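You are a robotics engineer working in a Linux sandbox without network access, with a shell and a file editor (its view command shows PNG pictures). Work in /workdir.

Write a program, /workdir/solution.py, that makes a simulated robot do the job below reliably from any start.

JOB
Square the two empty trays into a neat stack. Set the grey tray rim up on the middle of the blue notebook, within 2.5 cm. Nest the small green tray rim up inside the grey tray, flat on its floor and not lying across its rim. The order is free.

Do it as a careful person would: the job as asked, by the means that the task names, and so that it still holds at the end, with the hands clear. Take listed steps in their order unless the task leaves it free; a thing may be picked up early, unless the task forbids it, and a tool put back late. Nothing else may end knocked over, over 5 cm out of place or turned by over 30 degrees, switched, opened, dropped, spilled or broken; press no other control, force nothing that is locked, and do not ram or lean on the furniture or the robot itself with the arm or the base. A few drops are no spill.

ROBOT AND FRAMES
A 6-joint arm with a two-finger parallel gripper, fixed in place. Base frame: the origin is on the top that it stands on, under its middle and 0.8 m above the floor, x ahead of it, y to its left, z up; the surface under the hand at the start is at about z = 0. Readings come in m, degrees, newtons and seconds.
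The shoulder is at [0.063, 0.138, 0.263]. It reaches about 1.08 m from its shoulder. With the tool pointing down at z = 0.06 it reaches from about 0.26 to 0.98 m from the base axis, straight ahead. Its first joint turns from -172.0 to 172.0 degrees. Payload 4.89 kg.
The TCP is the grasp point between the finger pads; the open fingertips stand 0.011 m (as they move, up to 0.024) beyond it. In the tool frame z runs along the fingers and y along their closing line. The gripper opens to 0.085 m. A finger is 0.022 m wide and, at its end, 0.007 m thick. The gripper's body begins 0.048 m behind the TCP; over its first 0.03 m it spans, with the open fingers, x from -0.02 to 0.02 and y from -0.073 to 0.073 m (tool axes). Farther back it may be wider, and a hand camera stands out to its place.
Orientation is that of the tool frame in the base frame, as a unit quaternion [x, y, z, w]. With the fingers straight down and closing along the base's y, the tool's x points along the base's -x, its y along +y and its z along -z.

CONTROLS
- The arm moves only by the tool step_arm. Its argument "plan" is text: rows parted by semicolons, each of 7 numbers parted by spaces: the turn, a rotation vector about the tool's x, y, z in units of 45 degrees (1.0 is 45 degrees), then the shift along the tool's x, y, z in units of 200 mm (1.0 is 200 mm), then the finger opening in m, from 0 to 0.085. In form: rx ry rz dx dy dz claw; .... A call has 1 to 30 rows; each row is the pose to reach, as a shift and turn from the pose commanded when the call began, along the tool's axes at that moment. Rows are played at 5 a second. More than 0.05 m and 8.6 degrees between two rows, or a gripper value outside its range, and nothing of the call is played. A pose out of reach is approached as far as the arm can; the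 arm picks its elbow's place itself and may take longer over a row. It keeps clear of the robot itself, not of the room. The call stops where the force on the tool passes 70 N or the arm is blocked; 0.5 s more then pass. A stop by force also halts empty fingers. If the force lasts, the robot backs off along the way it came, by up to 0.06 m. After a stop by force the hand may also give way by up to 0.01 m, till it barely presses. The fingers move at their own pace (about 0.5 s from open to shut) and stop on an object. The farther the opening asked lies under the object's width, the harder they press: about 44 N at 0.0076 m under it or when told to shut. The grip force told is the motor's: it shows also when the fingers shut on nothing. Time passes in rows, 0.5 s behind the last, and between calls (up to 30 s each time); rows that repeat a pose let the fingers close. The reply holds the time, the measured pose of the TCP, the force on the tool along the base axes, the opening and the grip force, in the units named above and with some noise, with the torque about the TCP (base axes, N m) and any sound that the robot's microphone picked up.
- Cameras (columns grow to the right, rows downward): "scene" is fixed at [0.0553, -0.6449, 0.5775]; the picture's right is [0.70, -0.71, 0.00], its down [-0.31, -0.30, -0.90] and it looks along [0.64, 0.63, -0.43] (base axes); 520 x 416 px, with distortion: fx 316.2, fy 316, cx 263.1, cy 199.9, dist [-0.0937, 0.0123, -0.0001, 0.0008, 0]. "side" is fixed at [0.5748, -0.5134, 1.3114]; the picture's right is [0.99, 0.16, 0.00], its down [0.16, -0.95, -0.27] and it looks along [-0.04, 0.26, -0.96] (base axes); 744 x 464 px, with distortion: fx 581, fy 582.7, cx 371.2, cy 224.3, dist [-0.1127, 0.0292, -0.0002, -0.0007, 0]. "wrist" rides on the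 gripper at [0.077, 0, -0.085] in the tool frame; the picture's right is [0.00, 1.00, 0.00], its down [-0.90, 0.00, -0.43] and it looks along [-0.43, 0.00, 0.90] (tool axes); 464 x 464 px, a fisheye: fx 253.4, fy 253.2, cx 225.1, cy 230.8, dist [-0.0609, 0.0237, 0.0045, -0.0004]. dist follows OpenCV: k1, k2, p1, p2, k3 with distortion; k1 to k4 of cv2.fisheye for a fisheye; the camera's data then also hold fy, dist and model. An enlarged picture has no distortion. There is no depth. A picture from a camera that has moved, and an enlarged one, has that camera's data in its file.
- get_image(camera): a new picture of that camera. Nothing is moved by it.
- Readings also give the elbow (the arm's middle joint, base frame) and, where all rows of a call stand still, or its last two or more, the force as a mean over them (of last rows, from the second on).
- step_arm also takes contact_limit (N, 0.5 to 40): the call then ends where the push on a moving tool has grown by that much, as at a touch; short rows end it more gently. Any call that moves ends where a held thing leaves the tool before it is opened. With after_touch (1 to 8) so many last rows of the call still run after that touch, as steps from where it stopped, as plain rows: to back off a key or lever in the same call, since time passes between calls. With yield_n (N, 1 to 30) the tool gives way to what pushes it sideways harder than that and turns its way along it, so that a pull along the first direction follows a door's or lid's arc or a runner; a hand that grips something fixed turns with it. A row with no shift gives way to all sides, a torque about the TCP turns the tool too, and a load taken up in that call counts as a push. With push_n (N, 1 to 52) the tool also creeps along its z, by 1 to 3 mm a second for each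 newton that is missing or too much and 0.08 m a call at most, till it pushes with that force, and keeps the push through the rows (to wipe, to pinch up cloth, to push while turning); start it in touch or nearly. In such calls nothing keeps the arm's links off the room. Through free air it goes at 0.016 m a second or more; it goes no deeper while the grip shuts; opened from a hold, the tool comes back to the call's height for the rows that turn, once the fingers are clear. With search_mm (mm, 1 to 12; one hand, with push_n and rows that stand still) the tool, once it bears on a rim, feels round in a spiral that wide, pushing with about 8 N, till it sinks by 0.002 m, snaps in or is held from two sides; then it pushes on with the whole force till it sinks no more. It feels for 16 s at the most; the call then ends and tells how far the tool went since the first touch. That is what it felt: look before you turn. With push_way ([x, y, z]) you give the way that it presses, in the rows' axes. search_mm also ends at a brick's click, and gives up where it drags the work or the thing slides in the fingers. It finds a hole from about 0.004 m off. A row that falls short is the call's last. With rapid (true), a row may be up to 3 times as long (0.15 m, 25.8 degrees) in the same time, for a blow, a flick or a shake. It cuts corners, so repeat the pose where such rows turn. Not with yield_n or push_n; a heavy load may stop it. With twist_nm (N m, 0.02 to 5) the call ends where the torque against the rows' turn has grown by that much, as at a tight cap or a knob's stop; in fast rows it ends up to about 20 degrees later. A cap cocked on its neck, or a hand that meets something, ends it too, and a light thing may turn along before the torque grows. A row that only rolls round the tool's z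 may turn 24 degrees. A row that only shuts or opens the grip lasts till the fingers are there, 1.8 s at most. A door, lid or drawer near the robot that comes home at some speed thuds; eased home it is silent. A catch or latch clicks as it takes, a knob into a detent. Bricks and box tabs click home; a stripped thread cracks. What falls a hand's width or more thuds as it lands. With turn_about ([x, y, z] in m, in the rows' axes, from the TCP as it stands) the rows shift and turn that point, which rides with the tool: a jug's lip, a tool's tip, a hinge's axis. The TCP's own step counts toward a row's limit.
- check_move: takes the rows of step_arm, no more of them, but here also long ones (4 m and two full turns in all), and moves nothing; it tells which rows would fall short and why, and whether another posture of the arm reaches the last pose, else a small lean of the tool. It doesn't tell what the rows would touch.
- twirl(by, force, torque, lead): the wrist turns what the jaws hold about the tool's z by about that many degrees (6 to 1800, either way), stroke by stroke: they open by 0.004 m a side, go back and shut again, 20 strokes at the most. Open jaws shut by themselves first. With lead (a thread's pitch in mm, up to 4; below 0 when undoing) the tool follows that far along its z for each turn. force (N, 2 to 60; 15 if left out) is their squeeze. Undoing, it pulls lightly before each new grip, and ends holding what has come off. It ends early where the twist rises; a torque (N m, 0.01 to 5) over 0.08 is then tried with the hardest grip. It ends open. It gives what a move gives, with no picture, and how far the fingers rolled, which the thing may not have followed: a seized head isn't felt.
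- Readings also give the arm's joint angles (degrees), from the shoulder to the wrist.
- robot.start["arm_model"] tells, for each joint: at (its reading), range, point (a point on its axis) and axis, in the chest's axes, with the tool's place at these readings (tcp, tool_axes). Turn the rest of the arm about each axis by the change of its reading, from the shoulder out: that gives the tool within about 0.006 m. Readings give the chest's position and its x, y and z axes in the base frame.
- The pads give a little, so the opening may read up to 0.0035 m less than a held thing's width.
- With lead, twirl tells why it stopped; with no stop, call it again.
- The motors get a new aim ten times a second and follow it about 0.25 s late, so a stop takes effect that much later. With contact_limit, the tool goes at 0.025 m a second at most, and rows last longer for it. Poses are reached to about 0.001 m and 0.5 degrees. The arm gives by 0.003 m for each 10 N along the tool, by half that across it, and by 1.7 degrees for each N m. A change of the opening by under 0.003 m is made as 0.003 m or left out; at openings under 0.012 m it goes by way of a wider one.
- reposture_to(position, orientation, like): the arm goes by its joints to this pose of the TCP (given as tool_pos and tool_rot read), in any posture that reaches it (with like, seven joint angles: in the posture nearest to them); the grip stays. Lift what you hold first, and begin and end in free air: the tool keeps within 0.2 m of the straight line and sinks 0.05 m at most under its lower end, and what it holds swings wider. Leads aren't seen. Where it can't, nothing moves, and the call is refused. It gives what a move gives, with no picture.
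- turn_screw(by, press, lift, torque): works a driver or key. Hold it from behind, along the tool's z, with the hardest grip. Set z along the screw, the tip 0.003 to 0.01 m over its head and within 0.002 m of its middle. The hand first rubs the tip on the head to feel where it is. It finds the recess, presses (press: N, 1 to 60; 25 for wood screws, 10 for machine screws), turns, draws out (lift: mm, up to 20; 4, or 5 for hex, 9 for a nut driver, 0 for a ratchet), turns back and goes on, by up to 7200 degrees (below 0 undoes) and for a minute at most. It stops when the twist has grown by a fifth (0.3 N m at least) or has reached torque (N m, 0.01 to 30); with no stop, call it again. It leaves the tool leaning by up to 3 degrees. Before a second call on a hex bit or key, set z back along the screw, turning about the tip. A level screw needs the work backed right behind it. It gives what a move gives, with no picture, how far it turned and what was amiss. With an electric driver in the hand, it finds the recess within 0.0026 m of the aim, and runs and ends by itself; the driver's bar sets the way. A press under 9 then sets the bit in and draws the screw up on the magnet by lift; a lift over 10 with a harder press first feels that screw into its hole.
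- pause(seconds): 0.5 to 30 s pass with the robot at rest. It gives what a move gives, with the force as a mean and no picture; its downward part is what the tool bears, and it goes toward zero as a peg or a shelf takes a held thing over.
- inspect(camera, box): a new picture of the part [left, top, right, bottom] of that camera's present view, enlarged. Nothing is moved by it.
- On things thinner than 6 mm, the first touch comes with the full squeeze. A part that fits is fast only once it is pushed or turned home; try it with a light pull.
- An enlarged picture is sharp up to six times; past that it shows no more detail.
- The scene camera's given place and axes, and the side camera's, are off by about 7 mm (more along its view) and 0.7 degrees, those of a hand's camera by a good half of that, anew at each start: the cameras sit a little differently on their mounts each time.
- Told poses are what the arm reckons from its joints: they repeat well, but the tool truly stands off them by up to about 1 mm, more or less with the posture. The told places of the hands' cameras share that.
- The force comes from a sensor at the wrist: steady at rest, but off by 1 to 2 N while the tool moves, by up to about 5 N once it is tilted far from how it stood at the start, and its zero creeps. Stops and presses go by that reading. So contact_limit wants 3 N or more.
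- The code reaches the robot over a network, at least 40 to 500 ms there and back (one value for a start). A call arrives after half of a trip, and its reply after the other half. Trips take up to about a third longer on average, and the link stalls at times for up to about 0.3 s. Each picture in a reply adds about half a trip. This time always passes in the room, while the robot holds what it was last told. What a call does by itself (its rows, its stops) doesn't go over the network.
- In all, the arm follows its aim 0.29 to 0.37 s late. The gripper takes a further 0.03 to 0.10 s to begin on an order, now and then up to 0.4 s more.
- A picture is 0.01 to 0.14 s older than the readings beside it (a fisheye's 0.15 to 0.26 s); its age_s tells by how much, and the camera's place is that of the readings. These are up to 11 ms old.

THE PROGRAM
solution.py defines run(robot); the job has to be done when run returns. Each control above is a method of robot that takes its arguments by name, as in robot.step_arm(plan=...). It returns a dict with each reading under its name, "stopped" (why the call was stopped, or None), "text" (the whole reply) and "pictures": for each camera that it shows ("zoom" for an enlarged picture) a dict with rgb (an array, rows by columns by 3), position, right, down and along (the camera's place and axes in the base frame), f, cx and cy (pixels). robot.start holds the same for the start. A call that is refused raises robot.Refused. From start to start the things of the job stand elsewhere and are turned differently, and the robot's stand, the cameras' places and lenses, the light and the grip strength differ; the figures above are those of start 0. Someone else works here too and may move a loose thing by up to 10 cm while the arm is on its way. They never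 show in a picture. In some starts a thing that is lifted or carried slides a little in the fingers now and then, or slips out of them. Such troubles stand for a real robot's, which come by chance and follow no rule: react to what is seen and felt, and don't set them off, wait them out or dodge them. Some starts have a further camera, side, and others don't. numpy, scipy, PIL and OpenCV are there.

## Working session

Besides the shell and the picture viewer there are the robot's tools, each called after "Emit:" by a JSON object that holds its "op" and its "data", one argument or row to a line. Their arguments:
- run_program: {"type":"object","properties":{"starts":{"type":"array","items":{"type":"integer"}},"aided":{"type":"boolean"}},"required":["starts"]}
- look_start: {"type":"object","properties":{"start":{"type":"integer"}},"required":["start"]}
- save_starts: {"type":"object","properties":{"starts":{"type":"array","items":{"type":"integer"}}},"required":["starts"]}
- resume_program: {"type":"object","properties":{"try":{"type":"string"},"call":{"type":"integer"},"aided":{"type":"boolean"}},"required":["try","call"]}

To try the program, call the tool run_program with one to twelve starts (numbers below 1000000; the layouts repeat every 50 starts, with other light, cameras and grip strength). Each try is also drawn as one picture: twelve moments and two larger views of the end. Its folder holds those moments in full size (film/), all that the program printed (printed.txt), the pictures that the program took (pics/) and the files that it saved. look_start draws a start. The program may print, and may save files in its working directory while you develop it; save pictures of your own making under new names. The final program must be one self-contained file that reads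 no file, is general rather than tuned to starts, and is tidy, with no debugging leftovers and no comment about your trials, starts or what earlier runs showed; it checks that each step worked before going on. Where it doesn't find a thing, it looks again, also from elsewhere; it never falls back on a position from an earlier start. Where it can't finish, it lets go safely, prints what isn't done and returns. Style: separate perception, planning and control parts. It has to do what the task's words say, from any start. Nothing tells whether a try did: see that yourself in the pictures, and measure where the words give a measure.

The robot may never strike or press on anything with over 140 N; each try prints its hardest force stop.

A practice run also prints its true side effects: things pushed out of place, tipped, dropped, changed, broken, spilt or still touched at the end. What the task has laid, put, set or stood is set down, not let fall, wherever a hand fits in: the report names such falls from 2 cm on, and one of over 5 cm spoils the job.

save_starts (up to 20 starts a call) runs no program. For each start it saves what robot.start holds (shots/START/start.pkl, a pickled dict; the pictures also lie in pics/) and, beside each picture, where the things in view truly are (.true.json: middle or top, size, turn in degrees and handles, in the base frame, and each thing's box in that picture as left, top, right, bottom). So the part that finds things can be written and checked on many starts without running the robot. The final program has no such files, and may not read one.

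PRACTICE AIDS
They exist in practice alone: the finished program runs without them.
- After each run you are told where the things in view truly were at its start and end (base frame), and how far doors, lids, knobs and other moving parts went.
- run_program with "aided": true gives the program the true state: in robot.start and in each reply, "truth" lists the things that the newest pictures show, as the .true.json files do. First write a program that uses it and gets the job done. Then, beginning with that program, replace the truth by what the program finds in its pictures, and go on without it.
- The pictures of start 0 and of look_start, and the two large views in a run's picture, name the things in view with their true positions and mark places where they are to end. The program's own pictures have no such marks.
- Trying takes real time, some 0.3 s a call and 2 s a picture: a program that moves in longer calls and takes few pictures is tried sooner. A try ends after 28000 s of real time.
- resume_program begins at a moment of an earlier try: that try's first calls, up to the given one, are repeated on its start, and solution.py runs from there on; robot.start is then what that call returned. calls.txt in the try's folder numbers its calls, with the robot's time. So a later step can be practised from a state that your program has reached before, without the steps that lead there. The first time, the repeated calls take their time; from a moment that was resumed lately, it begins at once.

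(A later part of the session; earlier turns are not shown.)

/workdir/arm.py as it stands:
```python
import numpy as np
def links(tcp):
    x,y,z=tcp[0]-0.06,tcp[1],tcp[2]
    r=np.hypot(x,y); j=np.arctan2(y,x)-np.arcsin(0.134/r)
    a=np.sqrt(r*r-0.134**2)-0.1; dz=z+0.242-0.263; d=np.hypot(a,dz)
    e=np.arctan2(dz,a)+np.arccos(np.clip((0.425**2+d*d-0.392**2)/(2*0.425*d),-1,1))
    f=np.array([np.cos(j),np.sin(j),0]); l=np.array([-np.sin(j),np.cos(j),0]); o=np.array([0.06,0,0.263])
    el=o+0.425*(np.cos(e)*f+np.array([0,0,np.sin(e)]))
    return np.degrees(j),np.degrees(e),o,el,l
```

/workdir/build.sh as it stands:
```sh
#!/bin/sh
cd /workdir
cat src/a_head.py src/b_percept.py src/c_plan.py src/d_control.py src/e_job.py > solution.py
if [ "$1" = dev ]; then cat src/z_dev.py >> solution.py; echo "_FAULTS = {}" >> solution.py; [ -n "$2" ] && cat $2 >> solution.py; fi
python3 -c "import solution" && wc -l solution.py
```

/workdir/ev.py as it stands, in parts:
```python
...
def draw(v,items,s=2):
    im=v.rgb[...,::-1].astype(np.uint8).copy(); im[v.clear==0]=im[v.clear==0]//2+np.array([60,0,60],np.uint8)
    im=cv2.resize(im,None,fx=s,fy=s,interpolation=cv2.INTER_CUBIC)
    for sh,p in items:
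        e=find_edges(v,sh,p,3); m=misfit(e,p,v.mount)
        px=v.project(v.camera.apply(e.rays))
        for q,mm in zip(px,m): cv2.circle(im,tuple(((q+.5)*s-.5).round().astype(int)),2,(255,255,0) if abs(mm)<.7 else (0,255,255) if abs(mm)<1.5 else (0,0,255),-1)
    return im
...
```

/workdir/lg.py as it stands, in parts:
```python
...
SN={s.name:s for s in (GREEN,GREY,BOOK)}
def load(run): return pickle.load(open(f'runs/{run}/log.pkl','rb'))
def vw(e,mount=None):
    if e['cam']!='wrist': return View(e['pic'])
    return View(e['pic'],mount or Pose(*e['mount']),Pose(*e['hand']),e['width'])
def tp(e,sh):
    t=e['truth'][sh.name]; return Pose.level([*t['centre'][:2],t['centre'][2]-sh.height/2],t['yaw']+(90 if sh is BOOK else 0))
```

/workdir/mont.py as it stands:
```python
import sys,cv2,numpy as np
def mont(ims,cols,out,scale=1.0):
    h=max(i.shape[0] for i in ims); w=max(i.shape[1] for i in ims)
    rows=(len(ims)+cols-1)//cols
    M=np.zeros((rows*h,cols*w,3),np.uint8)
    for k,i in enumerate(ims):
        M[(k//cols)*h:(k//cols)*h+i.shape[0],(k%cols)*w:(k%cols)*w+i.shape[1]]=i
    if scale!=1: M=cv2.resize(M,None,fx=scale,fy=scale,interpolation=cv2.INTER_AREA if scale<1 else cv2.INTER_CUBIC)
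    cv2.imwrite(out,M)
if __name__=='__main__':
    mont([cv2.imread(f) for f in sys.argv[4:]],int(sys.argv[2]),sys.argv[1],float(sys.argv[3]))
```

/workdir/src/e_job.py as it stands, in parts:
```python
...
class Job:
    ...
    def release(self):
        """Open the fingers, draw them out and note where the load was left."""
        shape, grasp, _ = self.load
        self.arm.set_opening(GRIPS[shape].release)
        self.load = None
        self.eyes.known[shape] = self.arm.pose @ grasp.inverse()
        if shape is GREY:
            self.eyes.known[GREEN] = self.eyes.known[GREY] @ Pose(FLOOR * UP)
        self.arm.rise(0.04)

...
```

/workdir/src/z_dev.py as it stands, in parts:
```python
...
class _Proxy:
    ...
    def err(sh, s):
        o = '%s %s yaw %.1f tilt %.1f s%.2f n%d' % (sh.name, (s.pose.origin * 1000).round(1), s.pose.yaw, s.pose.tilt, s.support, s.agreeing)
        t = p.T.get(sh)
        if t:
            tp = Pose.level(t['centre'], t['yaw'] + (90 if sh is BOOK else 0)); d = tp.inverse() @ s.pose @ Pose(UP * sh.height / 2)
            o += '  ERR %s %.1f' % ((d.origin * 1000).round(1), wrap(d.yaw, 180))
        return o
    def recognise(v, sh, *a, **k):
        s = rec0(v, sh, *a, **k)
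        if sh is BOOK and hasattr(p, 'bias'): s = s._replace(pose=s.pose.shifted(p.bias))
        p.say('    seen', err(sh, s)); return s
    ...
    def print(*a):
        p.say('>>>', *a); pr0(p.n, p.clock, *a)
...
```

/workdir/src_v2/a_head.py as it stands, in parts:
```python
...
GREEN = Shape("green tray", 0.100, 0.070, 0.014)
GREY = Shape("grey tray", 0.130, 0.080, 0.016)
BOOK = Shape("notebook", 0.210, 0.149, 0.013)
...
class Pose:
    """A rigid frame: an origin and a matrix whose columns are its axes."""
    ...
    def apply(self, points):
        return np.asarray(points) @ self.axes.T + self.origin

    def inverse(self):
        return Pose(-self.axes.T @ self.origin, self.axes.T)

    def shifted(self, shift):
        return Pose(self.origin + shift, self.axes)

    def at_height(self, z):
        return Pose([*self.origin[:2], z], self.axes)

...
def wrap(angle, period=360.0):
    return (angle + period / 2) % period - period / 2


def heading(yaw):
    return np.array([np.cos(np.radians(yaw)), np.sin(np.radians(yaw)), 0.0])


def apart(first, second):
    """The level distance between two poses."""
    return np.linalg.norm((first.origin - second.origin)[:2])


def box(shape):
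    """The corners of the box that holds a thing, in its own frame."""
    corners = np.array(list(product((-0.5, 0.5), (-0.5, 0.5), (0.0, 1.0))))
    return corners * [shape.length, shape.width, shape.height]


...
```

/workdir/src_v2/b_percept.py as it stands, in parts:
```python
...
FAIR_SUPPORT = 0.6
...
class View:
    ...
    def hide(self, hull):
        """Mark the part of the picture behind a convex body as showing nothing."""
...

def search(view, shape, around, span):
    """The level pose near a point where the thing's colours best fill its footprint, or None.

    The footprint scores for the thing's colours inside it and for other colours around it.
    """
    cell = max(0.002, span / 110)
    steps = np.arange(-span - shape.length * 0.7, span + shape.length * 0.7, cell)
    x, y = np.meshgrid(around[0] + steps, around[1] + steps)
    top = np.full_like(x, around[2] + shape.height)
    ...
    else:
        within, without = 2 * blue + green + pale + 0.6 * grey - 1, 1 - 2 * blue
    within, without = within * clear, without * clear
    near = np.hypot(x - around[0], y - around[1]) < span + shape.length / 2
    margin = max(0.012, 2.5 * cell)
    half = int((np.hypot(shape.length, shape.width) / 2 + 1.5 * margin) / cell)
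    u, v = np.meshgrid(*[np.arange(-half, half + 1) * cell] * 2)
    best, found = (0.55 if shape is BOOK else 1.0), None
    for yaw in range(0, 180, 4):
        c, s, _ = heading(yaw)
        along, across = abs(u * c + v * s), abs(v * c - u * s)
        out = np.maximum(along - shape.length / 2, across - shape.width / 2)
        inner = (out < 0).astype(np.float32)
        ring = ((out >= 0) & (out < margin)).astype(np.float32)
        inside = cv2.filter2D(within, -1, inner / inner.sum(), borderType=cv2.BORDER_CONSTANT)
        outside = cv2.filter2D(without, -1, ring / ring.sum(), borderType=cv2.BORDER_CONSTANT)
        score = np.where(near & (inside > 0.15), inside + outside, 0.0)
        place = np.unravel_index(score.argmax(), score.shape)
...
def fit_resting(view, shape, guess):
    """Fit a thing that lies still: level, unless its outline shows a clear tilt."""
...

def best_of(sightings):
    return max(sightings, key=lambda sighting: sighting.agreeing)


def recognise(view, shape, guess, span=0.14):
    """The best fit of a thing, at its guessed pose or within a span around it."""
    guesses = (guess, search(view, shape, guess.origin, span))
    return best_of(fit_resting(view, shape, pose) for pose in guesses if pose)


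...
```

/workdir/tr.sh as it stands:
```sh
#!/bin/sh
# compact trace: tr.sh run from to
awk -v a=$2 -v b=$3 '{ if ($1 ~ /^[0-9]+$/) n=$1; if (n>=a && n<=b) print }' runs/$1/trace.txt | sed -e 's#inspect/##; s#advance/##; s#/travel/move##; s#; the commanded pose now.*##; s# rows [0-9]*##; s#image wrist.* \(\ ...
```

Emit:
{"op": "run_program", "data": {
  "starts": [58,8],
  "aided": true
}}

```text
start 58: the program ran to its end; ended at 157 s after 76 calls; force stops 0; side effects: none; picture: runs/020_start58/film.png
truly, at the start (base frame, m): grey cell tray middle [0.4, -0.22, 0.008], turned 70.0 degrees; notebook middle [0.86, -0.242, 0.007], turned -71.0 degrees; green pass tray middle [0.405, -0.211, 0.023], turned 10.0 degrees; helping hands bar middle [0.652, 0.056, 0.067], turned to 0.0 degrees (shut 0.0, open 35.0); soldering iron middle [0.541, -0.023, 0.139], turned 94.0 degrees; alligator clip middle [0.599, 0.021, 0.055], turned to -0.0 degrees (shut 0.0, open 90.0); copper wire spool middle [0.656, 0.169, 0.012], turned 0.0 degrees; alligator clip lever middle [0.599, 0.007, 0.058], turned to -0.2 degrees (shut -3.0, open 22.0); screwdriver middle [0.576, 0.185, 0.013], turned 0.0 degrees; alligator clip middle [0.712, 0.034, 0.06], turned to 0.0 degrees (shut 0.0, open 90.0); alligator clip lever middle [0.712, 0.026, 0.063], turned to -0.1 degrees (shut 0.0, open 22.0); used solder braid middle [0.618, 0.161, 0.004], turned 0.0 degrees; helping hands stand middle [0.658, 0.065, 0.033], turned 0.0 degrees; silicone work mat middle [0.6, 0.059, 0.006], turned 0.0 degrees; prototype circuit board middle [0.596, -0.017, 0.051], turned 2.0 degrees; extractor arm middle [0.364, 0.226, 0.257], turned to 0.0 degrees (shut 0.0, open 40.0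)
truly, at the end (base frame, m): grey cell tray middle [0.862, -0.244, 0.021], turned -160.0 degrees; notebook middle [0.86, -0.242, 0.007], turned -70.0 degrees; green pass tray middle [0.858, -0.247, 0.024], turned -161.0 degrees; antistatic brush middle [0.915, -0.082, 0.008], turned 0.0 degrees; hot plate switch middle [0.958, -0.058, 0.03], turned to -12.0 degrees (shut -12.0, open 12.0); tweezers middle [0.665, -0.033, 0.004], turned 0.0 degrees; tweezers arm middle [0.666, -0.031, 0.007], turned to -0.0 degrees (shut 0.0, open 2.0); reflow hot plate middle [0.92, 0.01, 0.036], turned 0.0 degrees; alligator clip lever middle [0.712, 0.026, 0.063], turned to -0.1 degrees (shut 0.0, open 22.0); bare circuit board middle [0.603, -0.069, 0.004], turned -180.0 degrees; alligator clip middle [0.712, 0.034, 0.06], turned to 0.0 degrees (shut 0.0, open 90.0); solder paste syringe middle [0.678, 0.0, 0.015], turned 0.0 degrees; prototype circuit board middle [0.596, -0.017, 0.051], turned 2.0 degrees; syringe plunger middle [0.622, 0.001, 0.017], slid to 0.0 (shut 0.0, open 0.027); alligator clip lever middle [0.599, 0.007, 0.058], turned to -0.2 degrees (shut -3.0, open 22.0); resistor middle [0.581, -0.036, 0.004], turned 0.0 degrees
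truly, parts that move: helping hands bar turns from 0 (shut) to 35 (open) degrees: 0 at the start, 0 to 0 on the way, 0 at the end; alligator clip turns from 0 (shut) to 90 (open) degrees: -0 at the start, -0 to -0 on the way, -0 at the end; alligator clip lever turns from -3 (shut) to 22 (open) degrees: -0.2 at the start, -0.2 to -0.2 on the way, -0.2 at the end; alligator clip turns from 0 (shut) to 90 (open) degrees: 0 at the start, 0 to 0 on the way, 0 at the end; alligator clip lever turns from 0 (shut) to 22 (open) degrees: -0.1 at the start, -0.1 to -0.1 on the way, -0.1 at the end; extractor arm turns from 0 (shut) to 40 (open) degrees: 0 at the start, 0 to 0 on the way, 0 at the end; syringe plunger slides from 0 (shut) to 27 (open) mm: 0 at the start, 0 to 0 on the way, 0 at the end; tweezers arm turns from 0 (shut) to 2 (open) degrees: -0 at the start, -0 to -0 on the way, -0 at the end
76 156.8 Done: the trays are nested and stand on the middle of the notebook.

start 8: the program ran to its end; ended at 111 s after 70 calls; force stops 0; side effects: none; picture: runs/020_start8/film.png
truly, at the start (base frame, m): grey cell tray middle [0.4, -0.22, 0.008], turned 70.0 degrees; notebook middle [0.86, -0.242, 0.007], turned -70.0 degrees; green pass tray middle [0.405, -0.211, 0.023], turned 10.0 degrees; soldering iron middle [0.541, -0.023, 0.139], turned 94.0 degrees; iron rest middle [0.498, 0.007, 0.099], turned 0.0 degrees; bare circuit board middle [0.603, -0.069, 0.004], turned -180.0 degrees; iron cord middle [0.264, -0.014, 0.051]; prototype circuit board middle [0.596, -0.017, 0.051], turned 2.0 degrees
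truly, at the end (base frame, m): grey cell tray middle [0.862, -0.245, 0.021], turned -160.0 degrees; notebook middle [0.86, -0.242, 0.007], turned -71.0 degrees; green pass tray middle [0.859, -0.247, 0.024], turned -160.0 degrees; antistatic brush middle [0.915, -0.082, 0.008], turned 0.0 degrees; hot plate switch middle [0.958, -0.058, 0.03], turned to -12.0 degrees (shut -12.0, open 12.0); tweezers middle [0.665, -0.033, 0.004], turned 0.0 degrees; tweezers arm middle [0.666, -0.031, 0.007], turned to -0.0 degrees (shut 0.0, open 2.0); reflow hot plate middle [0.92, 0.01, 0.036], turned 0.0 degrees; alligator clip lever middle [0.712, 0.026, 0.063], turned to -0.1 degrees (shut 0.0, open 22.0); bare circuit board middle [0.603, -0.069, 0.004], turned -180.0 degrees; alligator clip middle [0.712, 0.034, 0.06], turned to 0.0 degrees (shut 0.0, open 90.0); solder paste syringe middle [0.678, 0.0, 0.015], turned 0.0 degrees; prototype circuit board middle [0.596, -0.017, 0.051], turned 2.0 degrees; syringe plunger middle [0.622, 0.001, 0.017], slid to 0.0 (shut 0.0, open 0.027); alligator clip lever middle [0.599, 0.007, 0.058], turned to -0.2 degrees (shut -3.0, open 22.0); resistor middle [0.581, -0.036, 0.004], turned 0.0 degrees
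truly, parts that move: alligator clip lever turns from -3 (shut) to 22 (open) degrees: -0.2 at the start, -0.2 to -0.2 on the way, -0.2 at the end; alligator clip turns from 0 (shut) to 90 (open) degrees: -0 at the start, -0 to -0 on the way, 0 at the end; syringe plunger slides from 0 (shut) to 27 (open) mm: 0 at the start, 0 to 0 on the way, 0 at the end; tweezers arm turns from 0 (shut) to 2 (open) degrees: -0 at the start, -0 to -0 on the way, -0 at the end; helping hands bar turns from 0 (shut) to 35 (open) degrees: 0 at the start, 0 to 0 on the way, 0 at the end; alligator clip lever turns from 0 (shut) to 22 (open) degrees: -0.1 at the start, -0.1 to -0.1 on the way, -0.1 at the end; alligator clip lever turns from -3 (shut) to 22 (open) degrees: -0.2 at the start, -0.2 to -0.2 on the way, -0.2 at the end; alligator clip lever turns from 0 (shut) to 22 (open) degrees: -0.1 at the start, -0.1 to -0.1 on the way, -0.1 at the end
70 110.8 Done: the trays are nested and stand on the middle of the notebook.
```

```bash
cd /workdir && ./tr.sh 019_start58 87 106 200 | grep "seen\|held\|pic #"; python3 t18.py 020; cat lg.py
```

```text
89 pic #26
    held grey tray [ 864.6 -168.7   31.7] yaw 19.5 tilt 0.3 s0.97 n38  ERR [-0.6 -0.5 -0.3] -0.5 in hand [  2.3   0.2 -22.2] tilt 15.1
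    seen notebook [ 8.793e+02 -1.307e+02 -2.000e-01] yaw 109.5 tilt 0.0 s0.65 n33  ERR [54.5 99.  -0.7] -89.5
99 pic #27
    seen green tray [ 400.7 -219.2    4.8] yaw 70.0 tilt 0.0 s0.95 n74  ERR [0.6 0.6 0.8] -0.0
101 pic #28
    seen grey tray [ 4.006e+02 -2.247e+02 -3.000e-01] yaw 70.1 tilt 0.0 s1.00 n78  ERR [ 0.5 -0.5 -0.3] 0.1
103 pic #29
    seen notebook [ 8.611e+02 -1.687e+02  3.000e-01] yaw 19.4 tilt 0.1 s1.00 n71  ERR [24.9 69.  -0.2] 0.4
105 pic #30
    seen notebook [ 8.614e+02 -1.693e+02  1.000e-01] yaw 19.4 tilt 0.0 s1.00 n79  ERR [24.9 68.3 -0.4] 0.4
020_start58 0.4 [0.86, -0.242] tube 0.141 68 [ 0.86 -0.24  0.07] housing 0.150 68 [ 0.86 -0.24  0.07] | seat [0.142 0.151]
020_start8 0.4 [0.86, -0.242] tube 0.141 61 [ 0.86 -0.24  0.07] housing 0.149 61 [ 0.86 -0.24  0.07] | seat [0.142 0.151]
from ev import *
SN={s.name:s for s in (GREEN,GREY,BOOK)}
def load(run): return pickle.load(open(f'runs/{run}/log.pkl','rb'))
def vw(e,mount=None):
    if e['cam']!='wrist': return View(e['pic'])
    return View(e['pic'],mount or Pose(*e['mount']),Pose(*e['hand']),e['width'])
def tp(e,sh):
    t=e['truth'][sh.name]; return Pose.level([*t['centre'][:2],t['centre'][2]-sh.height/2],t['yaw']+(90 if sh is BOOK else 0))
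```

```bash
cd /workdir && cat ev.py | head -30; cat > t19.py <<'E'
from lg import *
L=load('019_start58'); e=L[26]
v=vw(e); hand=Pose(*e['hand']); g=Pose(*e['load'][1:]); v.hide((hand@g.inverse()).apply(box(GREY)))
k=Pose(*e['known']['notebook']); s=search(v,BOOK,k.origin,0.14); print(s.origin,s.yaw)
for p in(k,s,tp(e,BOOK),Pose(s.origin,k.axes)):
    r=fit_resting(v,BOOK,p); print(r.pose.origin.round(3),round(r.pose.yaw,1),r.agreeing,round(r.support,2))
im=draw(v,[(BOOK,s),(BOOK,tp(e,BOOK))],1.5)
m=cv2.resize(v.clear*255,im.shape[1::-1])
mont([im,cv2.cvtColor(m,cv2.COLOR_GRAY2BGR)],2,'view/a.png')
E
python3 t19.py
```

```text
import pickle,sys,time,glob
exec(open('src/a_head.py').read()); exec(open('src/b_percept.py').read())
from mont import mont
np.set_printoptions(precision=2,suppress=True,linewidth=200)
SH={'green':GREEN,'grey':GREY,'book':BOOK}
def tpose(n,t):
    return Pose.level([*t['centre'][:2],t['centre'][2]-SH[n].height/2],t['yaw']+(90 if n=='book' else 0))
def mk(e,mount=Pose()):
    tag,r,pic,T=e
    return View(pic,mount,Pose(r['tool_pos'],Rotation.from_quat(r['tool_rot']).as_matrix()@HAND_TO_TOOL),r['width'])
def err(p,t):
    d=t.inverse()@p
    return '%s yaw %.2f tilt %.1f'%(d.origin*1000,wrap(d.yaw,180),d.tilt)
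def draw(v,items,s=2):
    im=v.rgb[...,::-1].astype(np.uint8).copy(); im[v.clear==0]=im[v.clear==0]//2+np.array([60,0,60],np.uint8)
    im=cv2.resize(im,None,fx=s,fy=s,interpolation=cv2.INTER_CUBIC)
    for sh,p in items:
        e=find_edges(v,sh,p,3); m=misfit(e,p,v.mount)
        px=v.project(v.camera.apply(e.rays))
        for q,mm in zip(px,m): cv2.circle(im,tuple(((q+.5)*s-.5).round().astype(int)),2,(255,255,0) if abs(mm)<.7 else (0,255,255) if abs(mm)<1.5 else (0,0,255),-1)
    return im
if __name__=='__main__':
  ims=[]
  for run in sys.argv[1:]:
    log=pickle.load(open(f'runs/{run}/log.pkl','rb'))
    views=[mk(e) for e in log[1:5]]; T=log[1][3]
    t=time.time()
    g=search(views[0],GREEN,[*T['green']['centre'][:2],0.012],0.12).pose; y=search(views[0],GREY,[*T['green']['centre'][:2],0],0.12).pose
    print(run,'search',err(g,tpose('green',T['green'])),err(y,tpose('grey',T['grey'])),round(time.time()-t,2))
    g=fit(views[:1],GREEN,g); y=fit(views[:1],GREY,y,FLAT)
[ 0.88 -0.21 -0.  ] 112.0
[ 0.86 -0.17 -0.  ] 19.6 1 0.02
[ 0.88 -0.21 -0.  ] 109.5 33 0.65
[ 0.86 -0.24  0.  ] 19.5 33 0.97
[ 0.88 -0.21 -0.  ] 19.4 0 0.0
```

View /workdir/view/a.png

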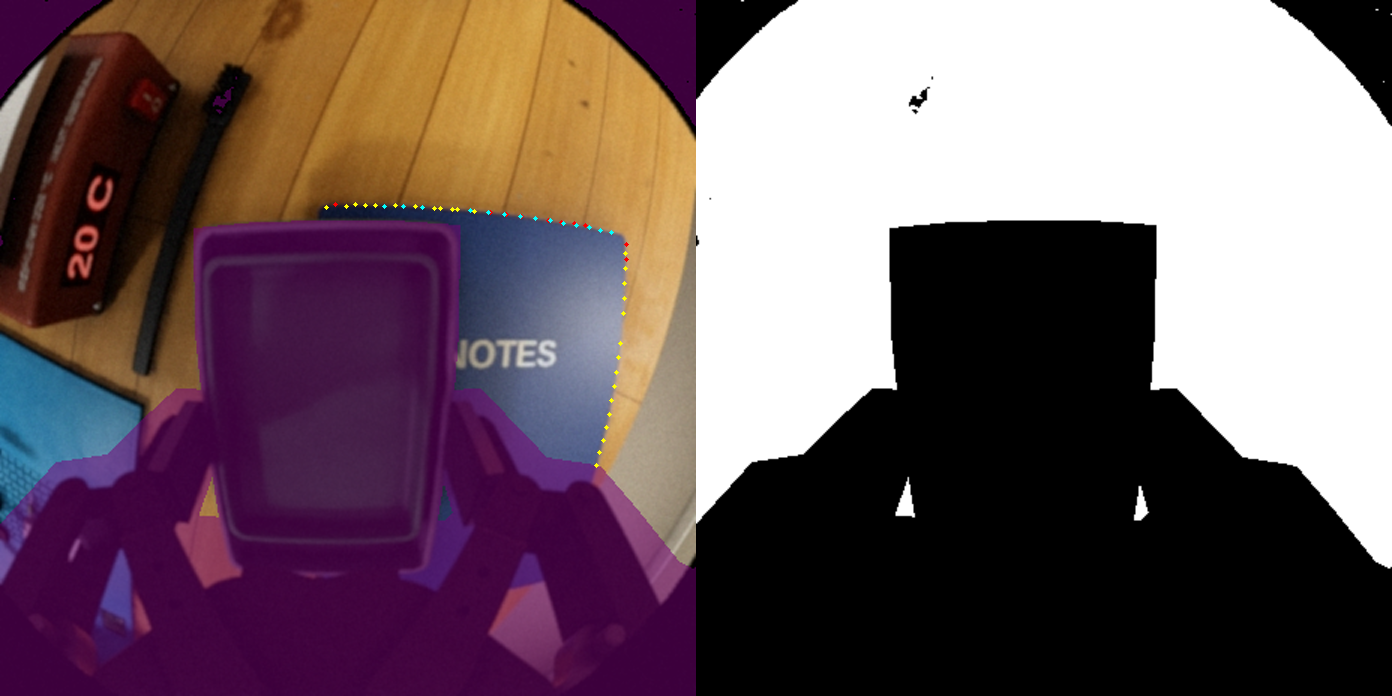

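```bash
cd /workdir && python3 - <<'E'
def sub(f,a,b,n=1):
    s=open(f).read(); assert s.count(a)==n,(f,a,s.count(a)); open(f,'w').write(s.replace(a,b))
f='src/b_percept.py'
sub(f,'def search(view, shape, around, span):','def search(view, shape, around, span, yaws=range(0, 180, 4)):')
sub(f,'    for yaw in range(0, 180, 4):\n','    for yaw in yaws:\n')
sub(f,'''def best_of(sightings):
    return max(sightings, key=lambda sighting: sighting.agreeing)


''','')
sub(f,'''    """The best fit of a thing, at its guessed pose or within a span around it."""
    guesses = (guess, search(view, shape, guess.origin, span))
    return best_of(fit_resting(view, shape, pose) for pose in guesses if pose)
''','''    """The best fit of a thing: at its guessed pose, shifted within a span, or turned as well."""
    guesses = (guess, search(view, shape, guess.origin, span, [guess.yaw]),
               search(view, shape, guess.origin, span))
    return max((fit_resting(view, shape, pose) for pose in guesses if pose),
               key=lambda seen: seen.agreeing * seen.support)
''')
E
grep -n best_of src/*.py; nproc; cat > t20.py <<'E'
from lg import *
import os,collections
from multiprocessing import Pool
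cv2.setNumThreads(1)
def old(view,shape,guess,span=0.14):
    gs=(guess,search(view,shape,guess.origin,span))
    return max((fit_resting(view,shape,p) for p in gs if p),key=lambda s:s.agreeing)
def work(run):
    out=[]; rng=np.random.default_rng(1)
    for k,e in enumerate(load(run)):
        if e['cam']!='wrist': continue
        t=e['tag']; v=vw(e); hand=Pose(*e['hand'])
        if 'view_support' in t and e['load']:
            sh=SN[e['load'][0]]; v.hide((hand@Pose(*e['load'][1:]).inverse()).apply(box(sh))); shapes=[GREY if sh is GREEN else BOOK]; kind='load'
        elif '_measure' in t:
            c=hand.origin-0.06*heading(hand.yaw); shapes=[s for s in(GREEN,GREY,BOOK) if s.name in e['truth'] and s.name in e['known'] and np.linalg.norm((tp(e,s).origin-c)[:2])<0.03]; kind='free'
        else: continue
        for sh in shapes:
            if sh.name not in e['truth'] or e['truth'][sh.name]['tilt']>3: continue
            T=tp(e,sh); K=Pose(*e['known'][sh.name])
            for mode,g in(('known',K),('moved',K.shifted(rng.uniform(0.03,0.1)*heading(rng.uniform(0,360))))):
                r=[]
                for f in(old,recognise):
                    s=f(v,sh,g); ok=apart(s.pose,T)<0.006 and abs(wrap(s.pose.yaw-T.yaw,180))<4
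                    r.append('miss' if s.support<=FAIR_SUPPORT else 'ok' if ok else 'WRONG')
                out.append((sh.name,kind,mode,*r,run,k))
    return out
if __name__=='__main__':
    runs=[r for r in sorted(os.listdir('runs')) if r>'014' and os.path.exists(f'runs/{r}/log.pkl')]
    with Pool(os.cpu_count()) as p: R=sum(p.map(work,runs,1),[])
    for k,n in sorted(collections.Counter(r[:5] for r in R).items()): print(k,n)
    print([r for r in R if r[4]!='ok'][:20])
E
time OMP_NUM_THREADS=1 OPENBLAS_NUM_THREADS=1 python3 t20.py
```

```text
2
('green tray', 'free', 'known', 'ok', 'ok') 220
('green tray', 'free', 'moved', 'ok', 'ok') 220
('grey tray', 'free', 'known', 'miss', 'miss') 5
('grey tray', 'free', 'known', 'ok', 'ok') 272
('grey tray', 'free', 'moved', 'miss', 'miss') 7
('grey tray', 'free', 'moved', 'ok', 'ok') 270
('grey tray', 'load', 'known', 'ok', 'ok') 29
('grey tray', 'load', 'moved', 'ok', 'ok') 29
('notebook', 'free', 'known', 'ok', 'ok') 114
('notebook', 'free', 'moved', 'ok', 'ok') 114
('notebook', 'load', 'known', 'WRONG', 'ok') 1
('notebook', 'load', 'known', 'ok', 'ok') 26
('notebook', 'load', 'moved', 'WRONG', 'ok') 1
('notebook', 'load', 'moved', 'miss', 'miss') 2
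('notebook', 'load', 'moved', 'miss', 'ok') 2
('notebook', 'load', 'moved', 'ok', 'ok') 22
[('notebook', 'load', 'moved', 'miss', 'miss', '016_start25', 20), ('grey tray', 'free', 'known', 'miss', 'miss', '016_start26', 29), ('grey tray', 'free', 'moved', 'miss', 'miss', '016_start26', 29), ('notebook', 'load', 'moved', 'miss', 'miss', '016_start26', 37), ('grey tray', 'free', 'known', 'miss', 'miss', '017_start2', 75), ('grey tray', 'free', 'moved', 'miss', 'miss', '017_start2', 75), ('grey tray', 'free', 'known', 'miss', 'miss', '017_start3', 35), ('grey tray', 'free', 'moved', 'miss', 'miss', '017_start3', 35), ('grey tray', 'free', 'moved', 'miss', 'miss', '018_start63', 20), ('grey tray', 'free', 'moved', 'miss', 'miss', '018_start63', 21), ('grey tray', 'free', 'known', 'miss', 'miss', '018_start78', 21), ('grey tray', 'free', 'moved', 'miss', 'miss', '018_start78', 21), ('grey tray', 'free', 'known', 'miss', 'miss', '018_start78', 22), ('grey tray', 'free', 'moved', 'miss', 'miss', '018_start78', 22)]
real	9m8.265s
user	17m47.899s
sys	0m13.016s
```

```bash
cd /workdir && ./tr.sh 018_start78 60 104 170 | grep -v "set_opening"; cat > t21.py <<'E'
from lg import *
ims=[]
for run,k in(('018_start78',21),('018_start78',22),('018_start63',20),('016_start26',29),('017_start2',75),('017_start3',35)):
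    e=load(run)[k]; v=vw(e); im=draw(v,[(GREY,tp(e,GREY))],1.5)[:500,100:600]; ims.append(im)
mont(ims,3,'view/a.png')
E
python3 t21.py
```

```text
60 103.1 pick/pick/rise/move [0.3504, -0.2191, 0.0505] yaw -110.0 tilt 0.1 j6 51.4 F [0.6, -0.3, -0.9] w 0.0799 13.4  
      truth grey tray [0.351, -0.22, 0.033] 70.0 0
      truth green tray [0.351, -0.216, 0.036] 70.0 0
61 106.6 stand_on_notebook/stand_on_notebook/view_support/hover/move [0.6657, -0.2541, 0.0509] yaw -65.9 tilt 0.2 j6 31.3 F [0.1, -0.2, 0.8] w 0.0725 0.1 stopped in row 1
      truth grey tray [0.614, -0.25, 0.021] 107.0 0
      truth green tray [0.615, -0.246, 0.024] 107.0 0
>>> Setback: the arm was stopped on its way.
63 109.6 back_out/release/rise/move [0.6656, -0.254, 0.0909] yaw -65.8 tilt 0.2 j6 31.3 F [0.1, 0.1, 0.0] w 0.0852 0.0  
65 112.8 locate/_measure/look_from [0.6904, -0.3087, 0.1075] yaw -65.9 tilt 0.2 j6 28.7 F [0.1, -0.2, 0.2] w 0.018 0.1  
66 pic #20
    seen green tray [ 614.6 -245.4   16.8] yaw 107.5 tilt 0.0 s0.95 n74  ERR [ 0.7  0.2 -0.2] 0.5
67 115.1 locate/_measure/look_from [0.6385, -0.3, 0.089] yaw -65.9 tilt 0.1 j6 26.5 F [0.4, 0.1, 0.6] w 0.018 0.1  
68 pic #21
    seen green tray [ 614.9 -245.2   16.9] yaw 107.3 tilt 0.0 s0.74 n58  ERR [ 0.8 -0.1 -0.1] 0.3
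69 118.5 locate/_measure/look_from [0.6752, -0.2514, 0.0885] yaw -5.8 tilt 0.3 j6 -28.2 F [0.0, -0.3, 0.5] w 0.018 0.0  
70 pic #22
    seen green tray [ 614.6 -245.5   17.3] yaw 107.3 tilt 0.0 s0.91 n71  ERR [0.6 0.2 0.3] 0.3
71 120.6 locate/_measure/look_from [0.7249, -0.2598, 0.1167] yaw -5.8 tilt 0.3 j6 -26.4 F [0.7, 0.2, 0.5] w 0.018 0.0  
72 pic #23
    seen grey tray [ 663.9 -253.4   43.8] yaw 118.4 tilt 0.0 s0.15 n8  ERR [-17.9 -46.7  30.8] 11.4
73 124.0 locate/_measure/look_from [0.6903, -0.3092, 0.1171] yaw -66.0 tilt 0.3 j6 28.8 F [0.1, 0.3, 0.2] w 0.018 0.0  
74 pic #24
    seen grey tray [ 668.3 -252.7   42.4] yaw 117.6 tilt 0.0 s0.09 n5  ERR [-18.4 -51.1  29.4] 10.6
75 127.7 locate/_spot/look_from [0.6826, -0.3108, 0.432] yaw -72.8 tilt 0.1 j6 35.1 F [0.7, -0.1, 0.8] w 0.018 0.0  
76 pic #25
    seen grey tray [ 617.3 -250.1   20.7] yaw 107.2 tilt 8.8 s0.87 n54  ERR [ 0.1 -2.9  7.6] 0.2
77 131.7 locate/_measure/look_from [0.6357, -0.3078, 0.1058] yaw -72.8 tilt 0.3 j6 32.7 F [0.5, -0.3, 0.6] w 0.018 0.1  
78 pic #26
    seen grey tray [ 614.  -249.6   13.2] yaw 107.2 tilt 0.0 s0.97 n76  ERR [ 0.4 -0.2  0.2] 0.2
79 134.1 locate/_measure/look_from [0.714, -0.3142, 0.1601] yaw -72.8 tilt 0.3 j6 36.4 F [0.3, 0.1, 0.4] w 0.018 0.0  
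80 pic #27
    seen notebook [ 6.968e+02 -2.572e+02 -3.000e-01] yaw 118.6 tilt 0.0 s0.93 n65  ERR [ 0.3 -3.4 -0.8] 0.6
81 check 12 every row is in reach
82 137.1 pick/pick [0.6146, -0.2497, 0.067] yaw -72.8 tilt 0.3 j6 35.7 F [0.1, 0.2, 0.5] w 0.018 0.1  
84 pic #28
85 141.4 pick/pick/feel [0.6135, -0.2502, 0.0317] yaw -72.8 tilt 0.1 j6 35.6 F [0.4, -0.5, 1.0] w 0.0847 0.1  
87 pic #29
    held grey tray [ 613.6 -249.1   12. ] yaw 107.2 tilt 0.5 s0.97 n30  ERR [ 0.9  0.1 -1. ] 0.2 in hand [ -1.    0.4 -19.8] tilt 0.5
88 144.2 pick/pick/rise/move [0.6134, -0.2497, 0.0505] yaw -72.8 tilt 0.1 j6 35.7 F [0.0, -0.2, -1.1] w 0.0799 13.7  
      truth grey tray [0.614, -0.25, 0.04] 107.0 0
      truth green tray [0.614, -0.245, 0.043] 107.0 0
89 146.3 stand_on_notebook/stand_on_notebook/view_support/hover/move [0.697, -0.2569, 0.0518] yaw -61.5 tilt 0.5 j6 28.3 F [0.2, 0.5, -0.7] w 0.0799 13.0  
      truth grey tray [0.697, -0.257, 0.041] 118.0 1
      truth green tray [0.697, -0.253, 0.044] 118.0 1
90 pic #30
    held grey tray [ 696.8 -255.5   33.5] yaw 118.5 tilt 0.9 s0.97 n39  ERR [ 1.5 -0.5  0.5] 0.5 in hand [ -1.4   0.5 -18.3] tilt 0.4
    seen notebook [ 6.966e+02 -2.569e+02 -2.000e-01] yaw 118.6 tilt 0.0 s1.00 n48  ERR [ 0.6 -3.3 -0.7] -0.4
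91 148.2 stand_on_notebook/stand_on_notebook/lower/move [0.6971, -0.2585, 0.0514] yaw -61.2 tilt 0.5 j6 27.8 F [0.7, 0.5, -0.4] w 0.0799 13.7  
      truth grey tray [0.697, -0.258, 0.041] 119.0 0
      truth green tray [0.697, -0.254, 0.044] 119.0 0
92 150.3 stand_on_notebook/stand_on_notebook/lower/feel [0.6976, -0.2589, 0.032] yaw -61.2 tilt 0.3 j6 27.8 F [0.2, -0.1, 1.3] w 0.0799 14.1 stopped in row 8: the force o
      truth grey tray [0.698, -0.259, 0.021] 119.0 0
      truth green tray [0.698, -0.255, 0.024] 119.0 0
94 153.3 release/rise/move [0.6976, -0.2588, 0.0718] yaw -61.2 tilt 0.3 j6 27.8 F [0.2, -0.1, 0.3] w 0.0852 0.1  
96 156.7 locate/_measure/look_from [0.726, -0.3097, 0.0896] yaw -61.2 tilt 0.3 j6 25.8 F [0.3, 0.2, 0.4] w 0.0185 0.1  
97 pic #31
    seen green tray [ 698.1 -253.8   16.6] yaw 118.9 tilt 0.0 s0.72 n56  ERR [ 1.  -0.7 -0.4] -0.1
98 160.1 locate/_measure/look_from [0.7578, -0.2547, 0.0884] yaw -1.0 tilt 0.2 j6 -29.5 F [0.3, -0.1, 0.5] w 0.0185 0.0  
99 pic #32
    seen green tray [ 697.5 -253.8   17.2] yaw 118.8 tilt 0.0 s0.85 n66  ERR [ 1.3 -0.2  0.2] -0.2
100 162.1 locate/_measure/look_from [0.7575, -0.2591, 0.0987] yaw -1.0 tilt 0.2 j6 -29.8 F [0.3, 0.3, 0.2] w 0.0185 0.1  
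101 pic #33
    seen grey tray [ 697.5 -258.2   13.7] yaw 118.9 tilt 0.0 s1.00 n78  ERR [0.9 0.1 0.7] -0.1
102 164.9 locate/_measure/look_from [0.7473, -0.2884, 0.1601] yaw -31.4 tilt 0.2 j6 -1.8 F [0.8, -0.1, 0.8] w 0.0185 0.0  
103 pic #34
    seen notebook [ 6.966e+02 -2.572e+02 -2.000e-01] yaw 118.6 tilt 0.0 s1.00 n89  ERR [ 0.4 -3.1 -0.7] -0.4
104 166.7 withdraw/move [0.7473, -0.2883, 0.1601] yaw -31.3 tilt 0.2 j6 -1.8 F [0.5, -0.2, 0.7] w 0.0185 0.1  
>>> Done: the trays are nested and stand on the middle of the notebook.
```

View /workdir/view/a.png

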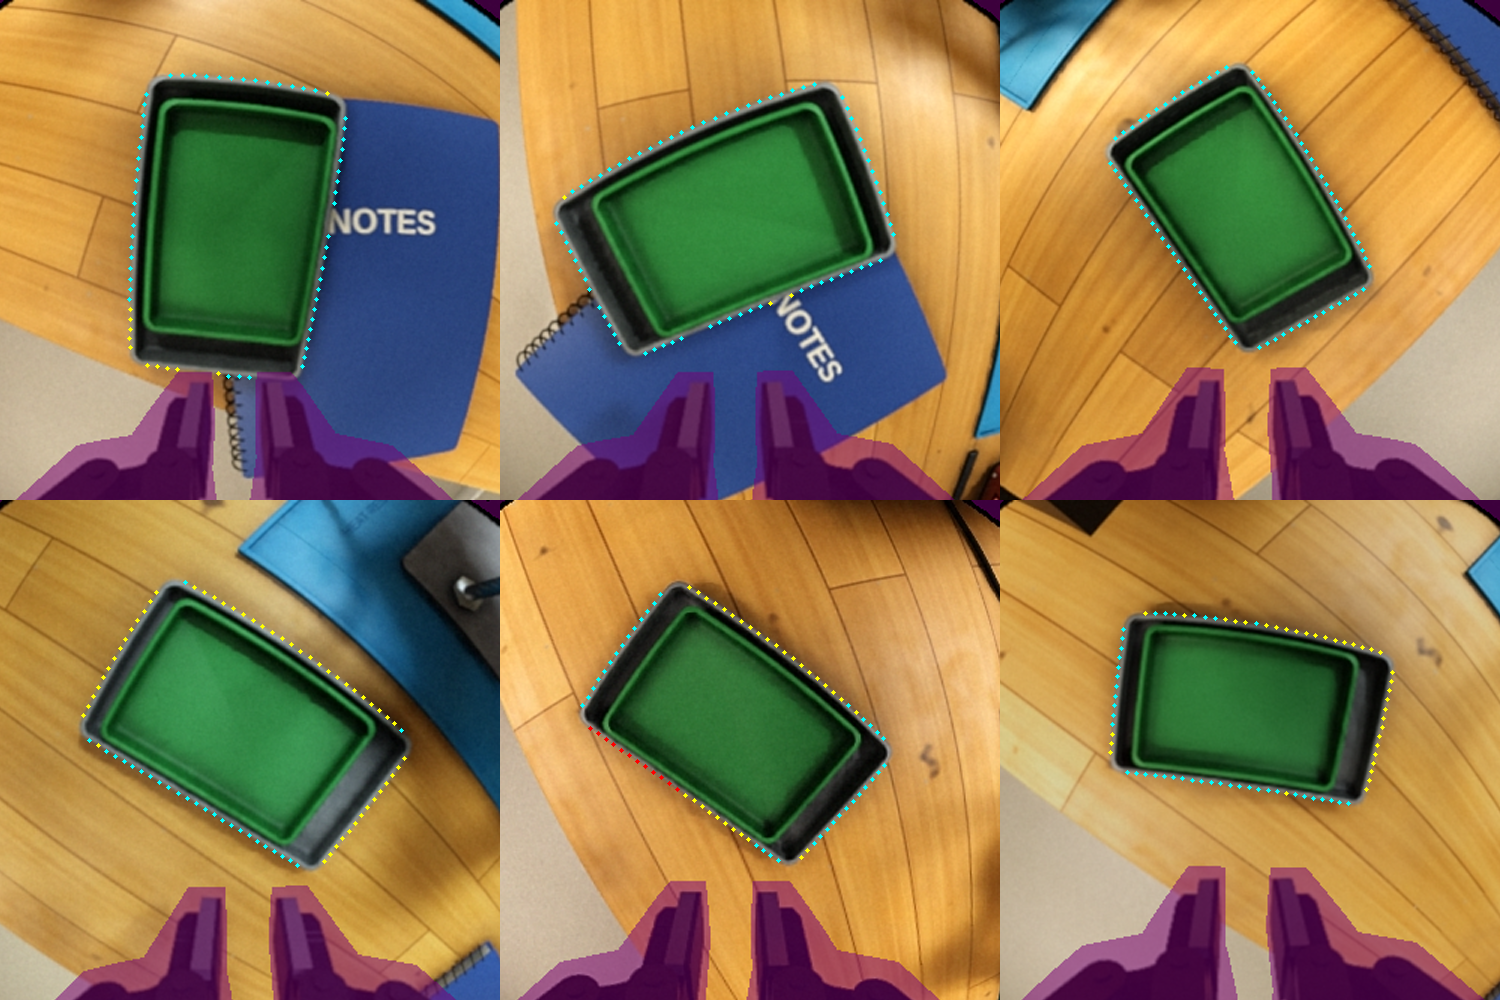

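```bash
cd /workdir && python3 - <<'E'
def sub(f,a,b,n=1):
    s=open(f).read(); assert s.count(a)==n,(f,a,s.count(a)); open(f,'w').write(s.replace(a,b))
f='src/e_job.py'
sub(f,'''        """Open the fingers, draw them out and note where the load was left."""''','''        """Open the fingers, draw them out and note where the load was left or may have fallen."""''')
sub(f,'''        self.eyes.known[shape] = self.arm.pose @ grasp.inverse()
''','''        left = self.arm.pose @ grasp.inverse()
        self.eyes.known[shape] = left.at_height(min(left.origin[2], BOOK.height))
''')
E
cat > t22.py <<'E'
from lg import *
for run,k in(('018_start78',21),('018_start78',22),('018_start78',23),('018_start63',20),('018_start63',21),('016_start26',29),('017_start2',75),('017_start3',35)):
    e=load(run)[k]; v=vw(e); K=Pose(*e['known']['grey tray']); s=recognise(v,GREY,K.at_height(min(K.origin[2],0.013)))
    print(run,k,K.origin[2].round(3),round(s.support,2),err(s.pose,tp(e,GREY)))
E
python3 t22.py; ./build.sh dev
```

```text
018_start78 21 0.032 0.97 [ 0.44 -0.32 -0.07] yaw 0.24 tilt 0.0
018_start78 22 0.032 0.97 [ 0.3  -0.2   0.21] yaw 0.23 tilt 0.0
018_start78 23 0.032 0.97 [ 0.09 -0.51  0.18] yaw 0.32 tilt 0.0
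018_start63 20 0.032 1.0 [-0.31  0.3   0.26] yaw -0.16 tilt 0.0
018_start63 21 0.032 1.0 [-0.15  0.67  0.11] yaw -0.20 tilt 0.0
016_start26 29 0.033 0.0 [-274.18  132.65   13.  ] yaw 77.64 tilt 0.0
017_start2 75 0.033 0.0 [ 325.28 -208.47   13.  ] yaw 3.07 tilt 0.0
017_start3 35 0.034 0.68 [ 297.36 -203.91   19.73] yaw 71.02 tilt 18.4
1176 solution.py
```

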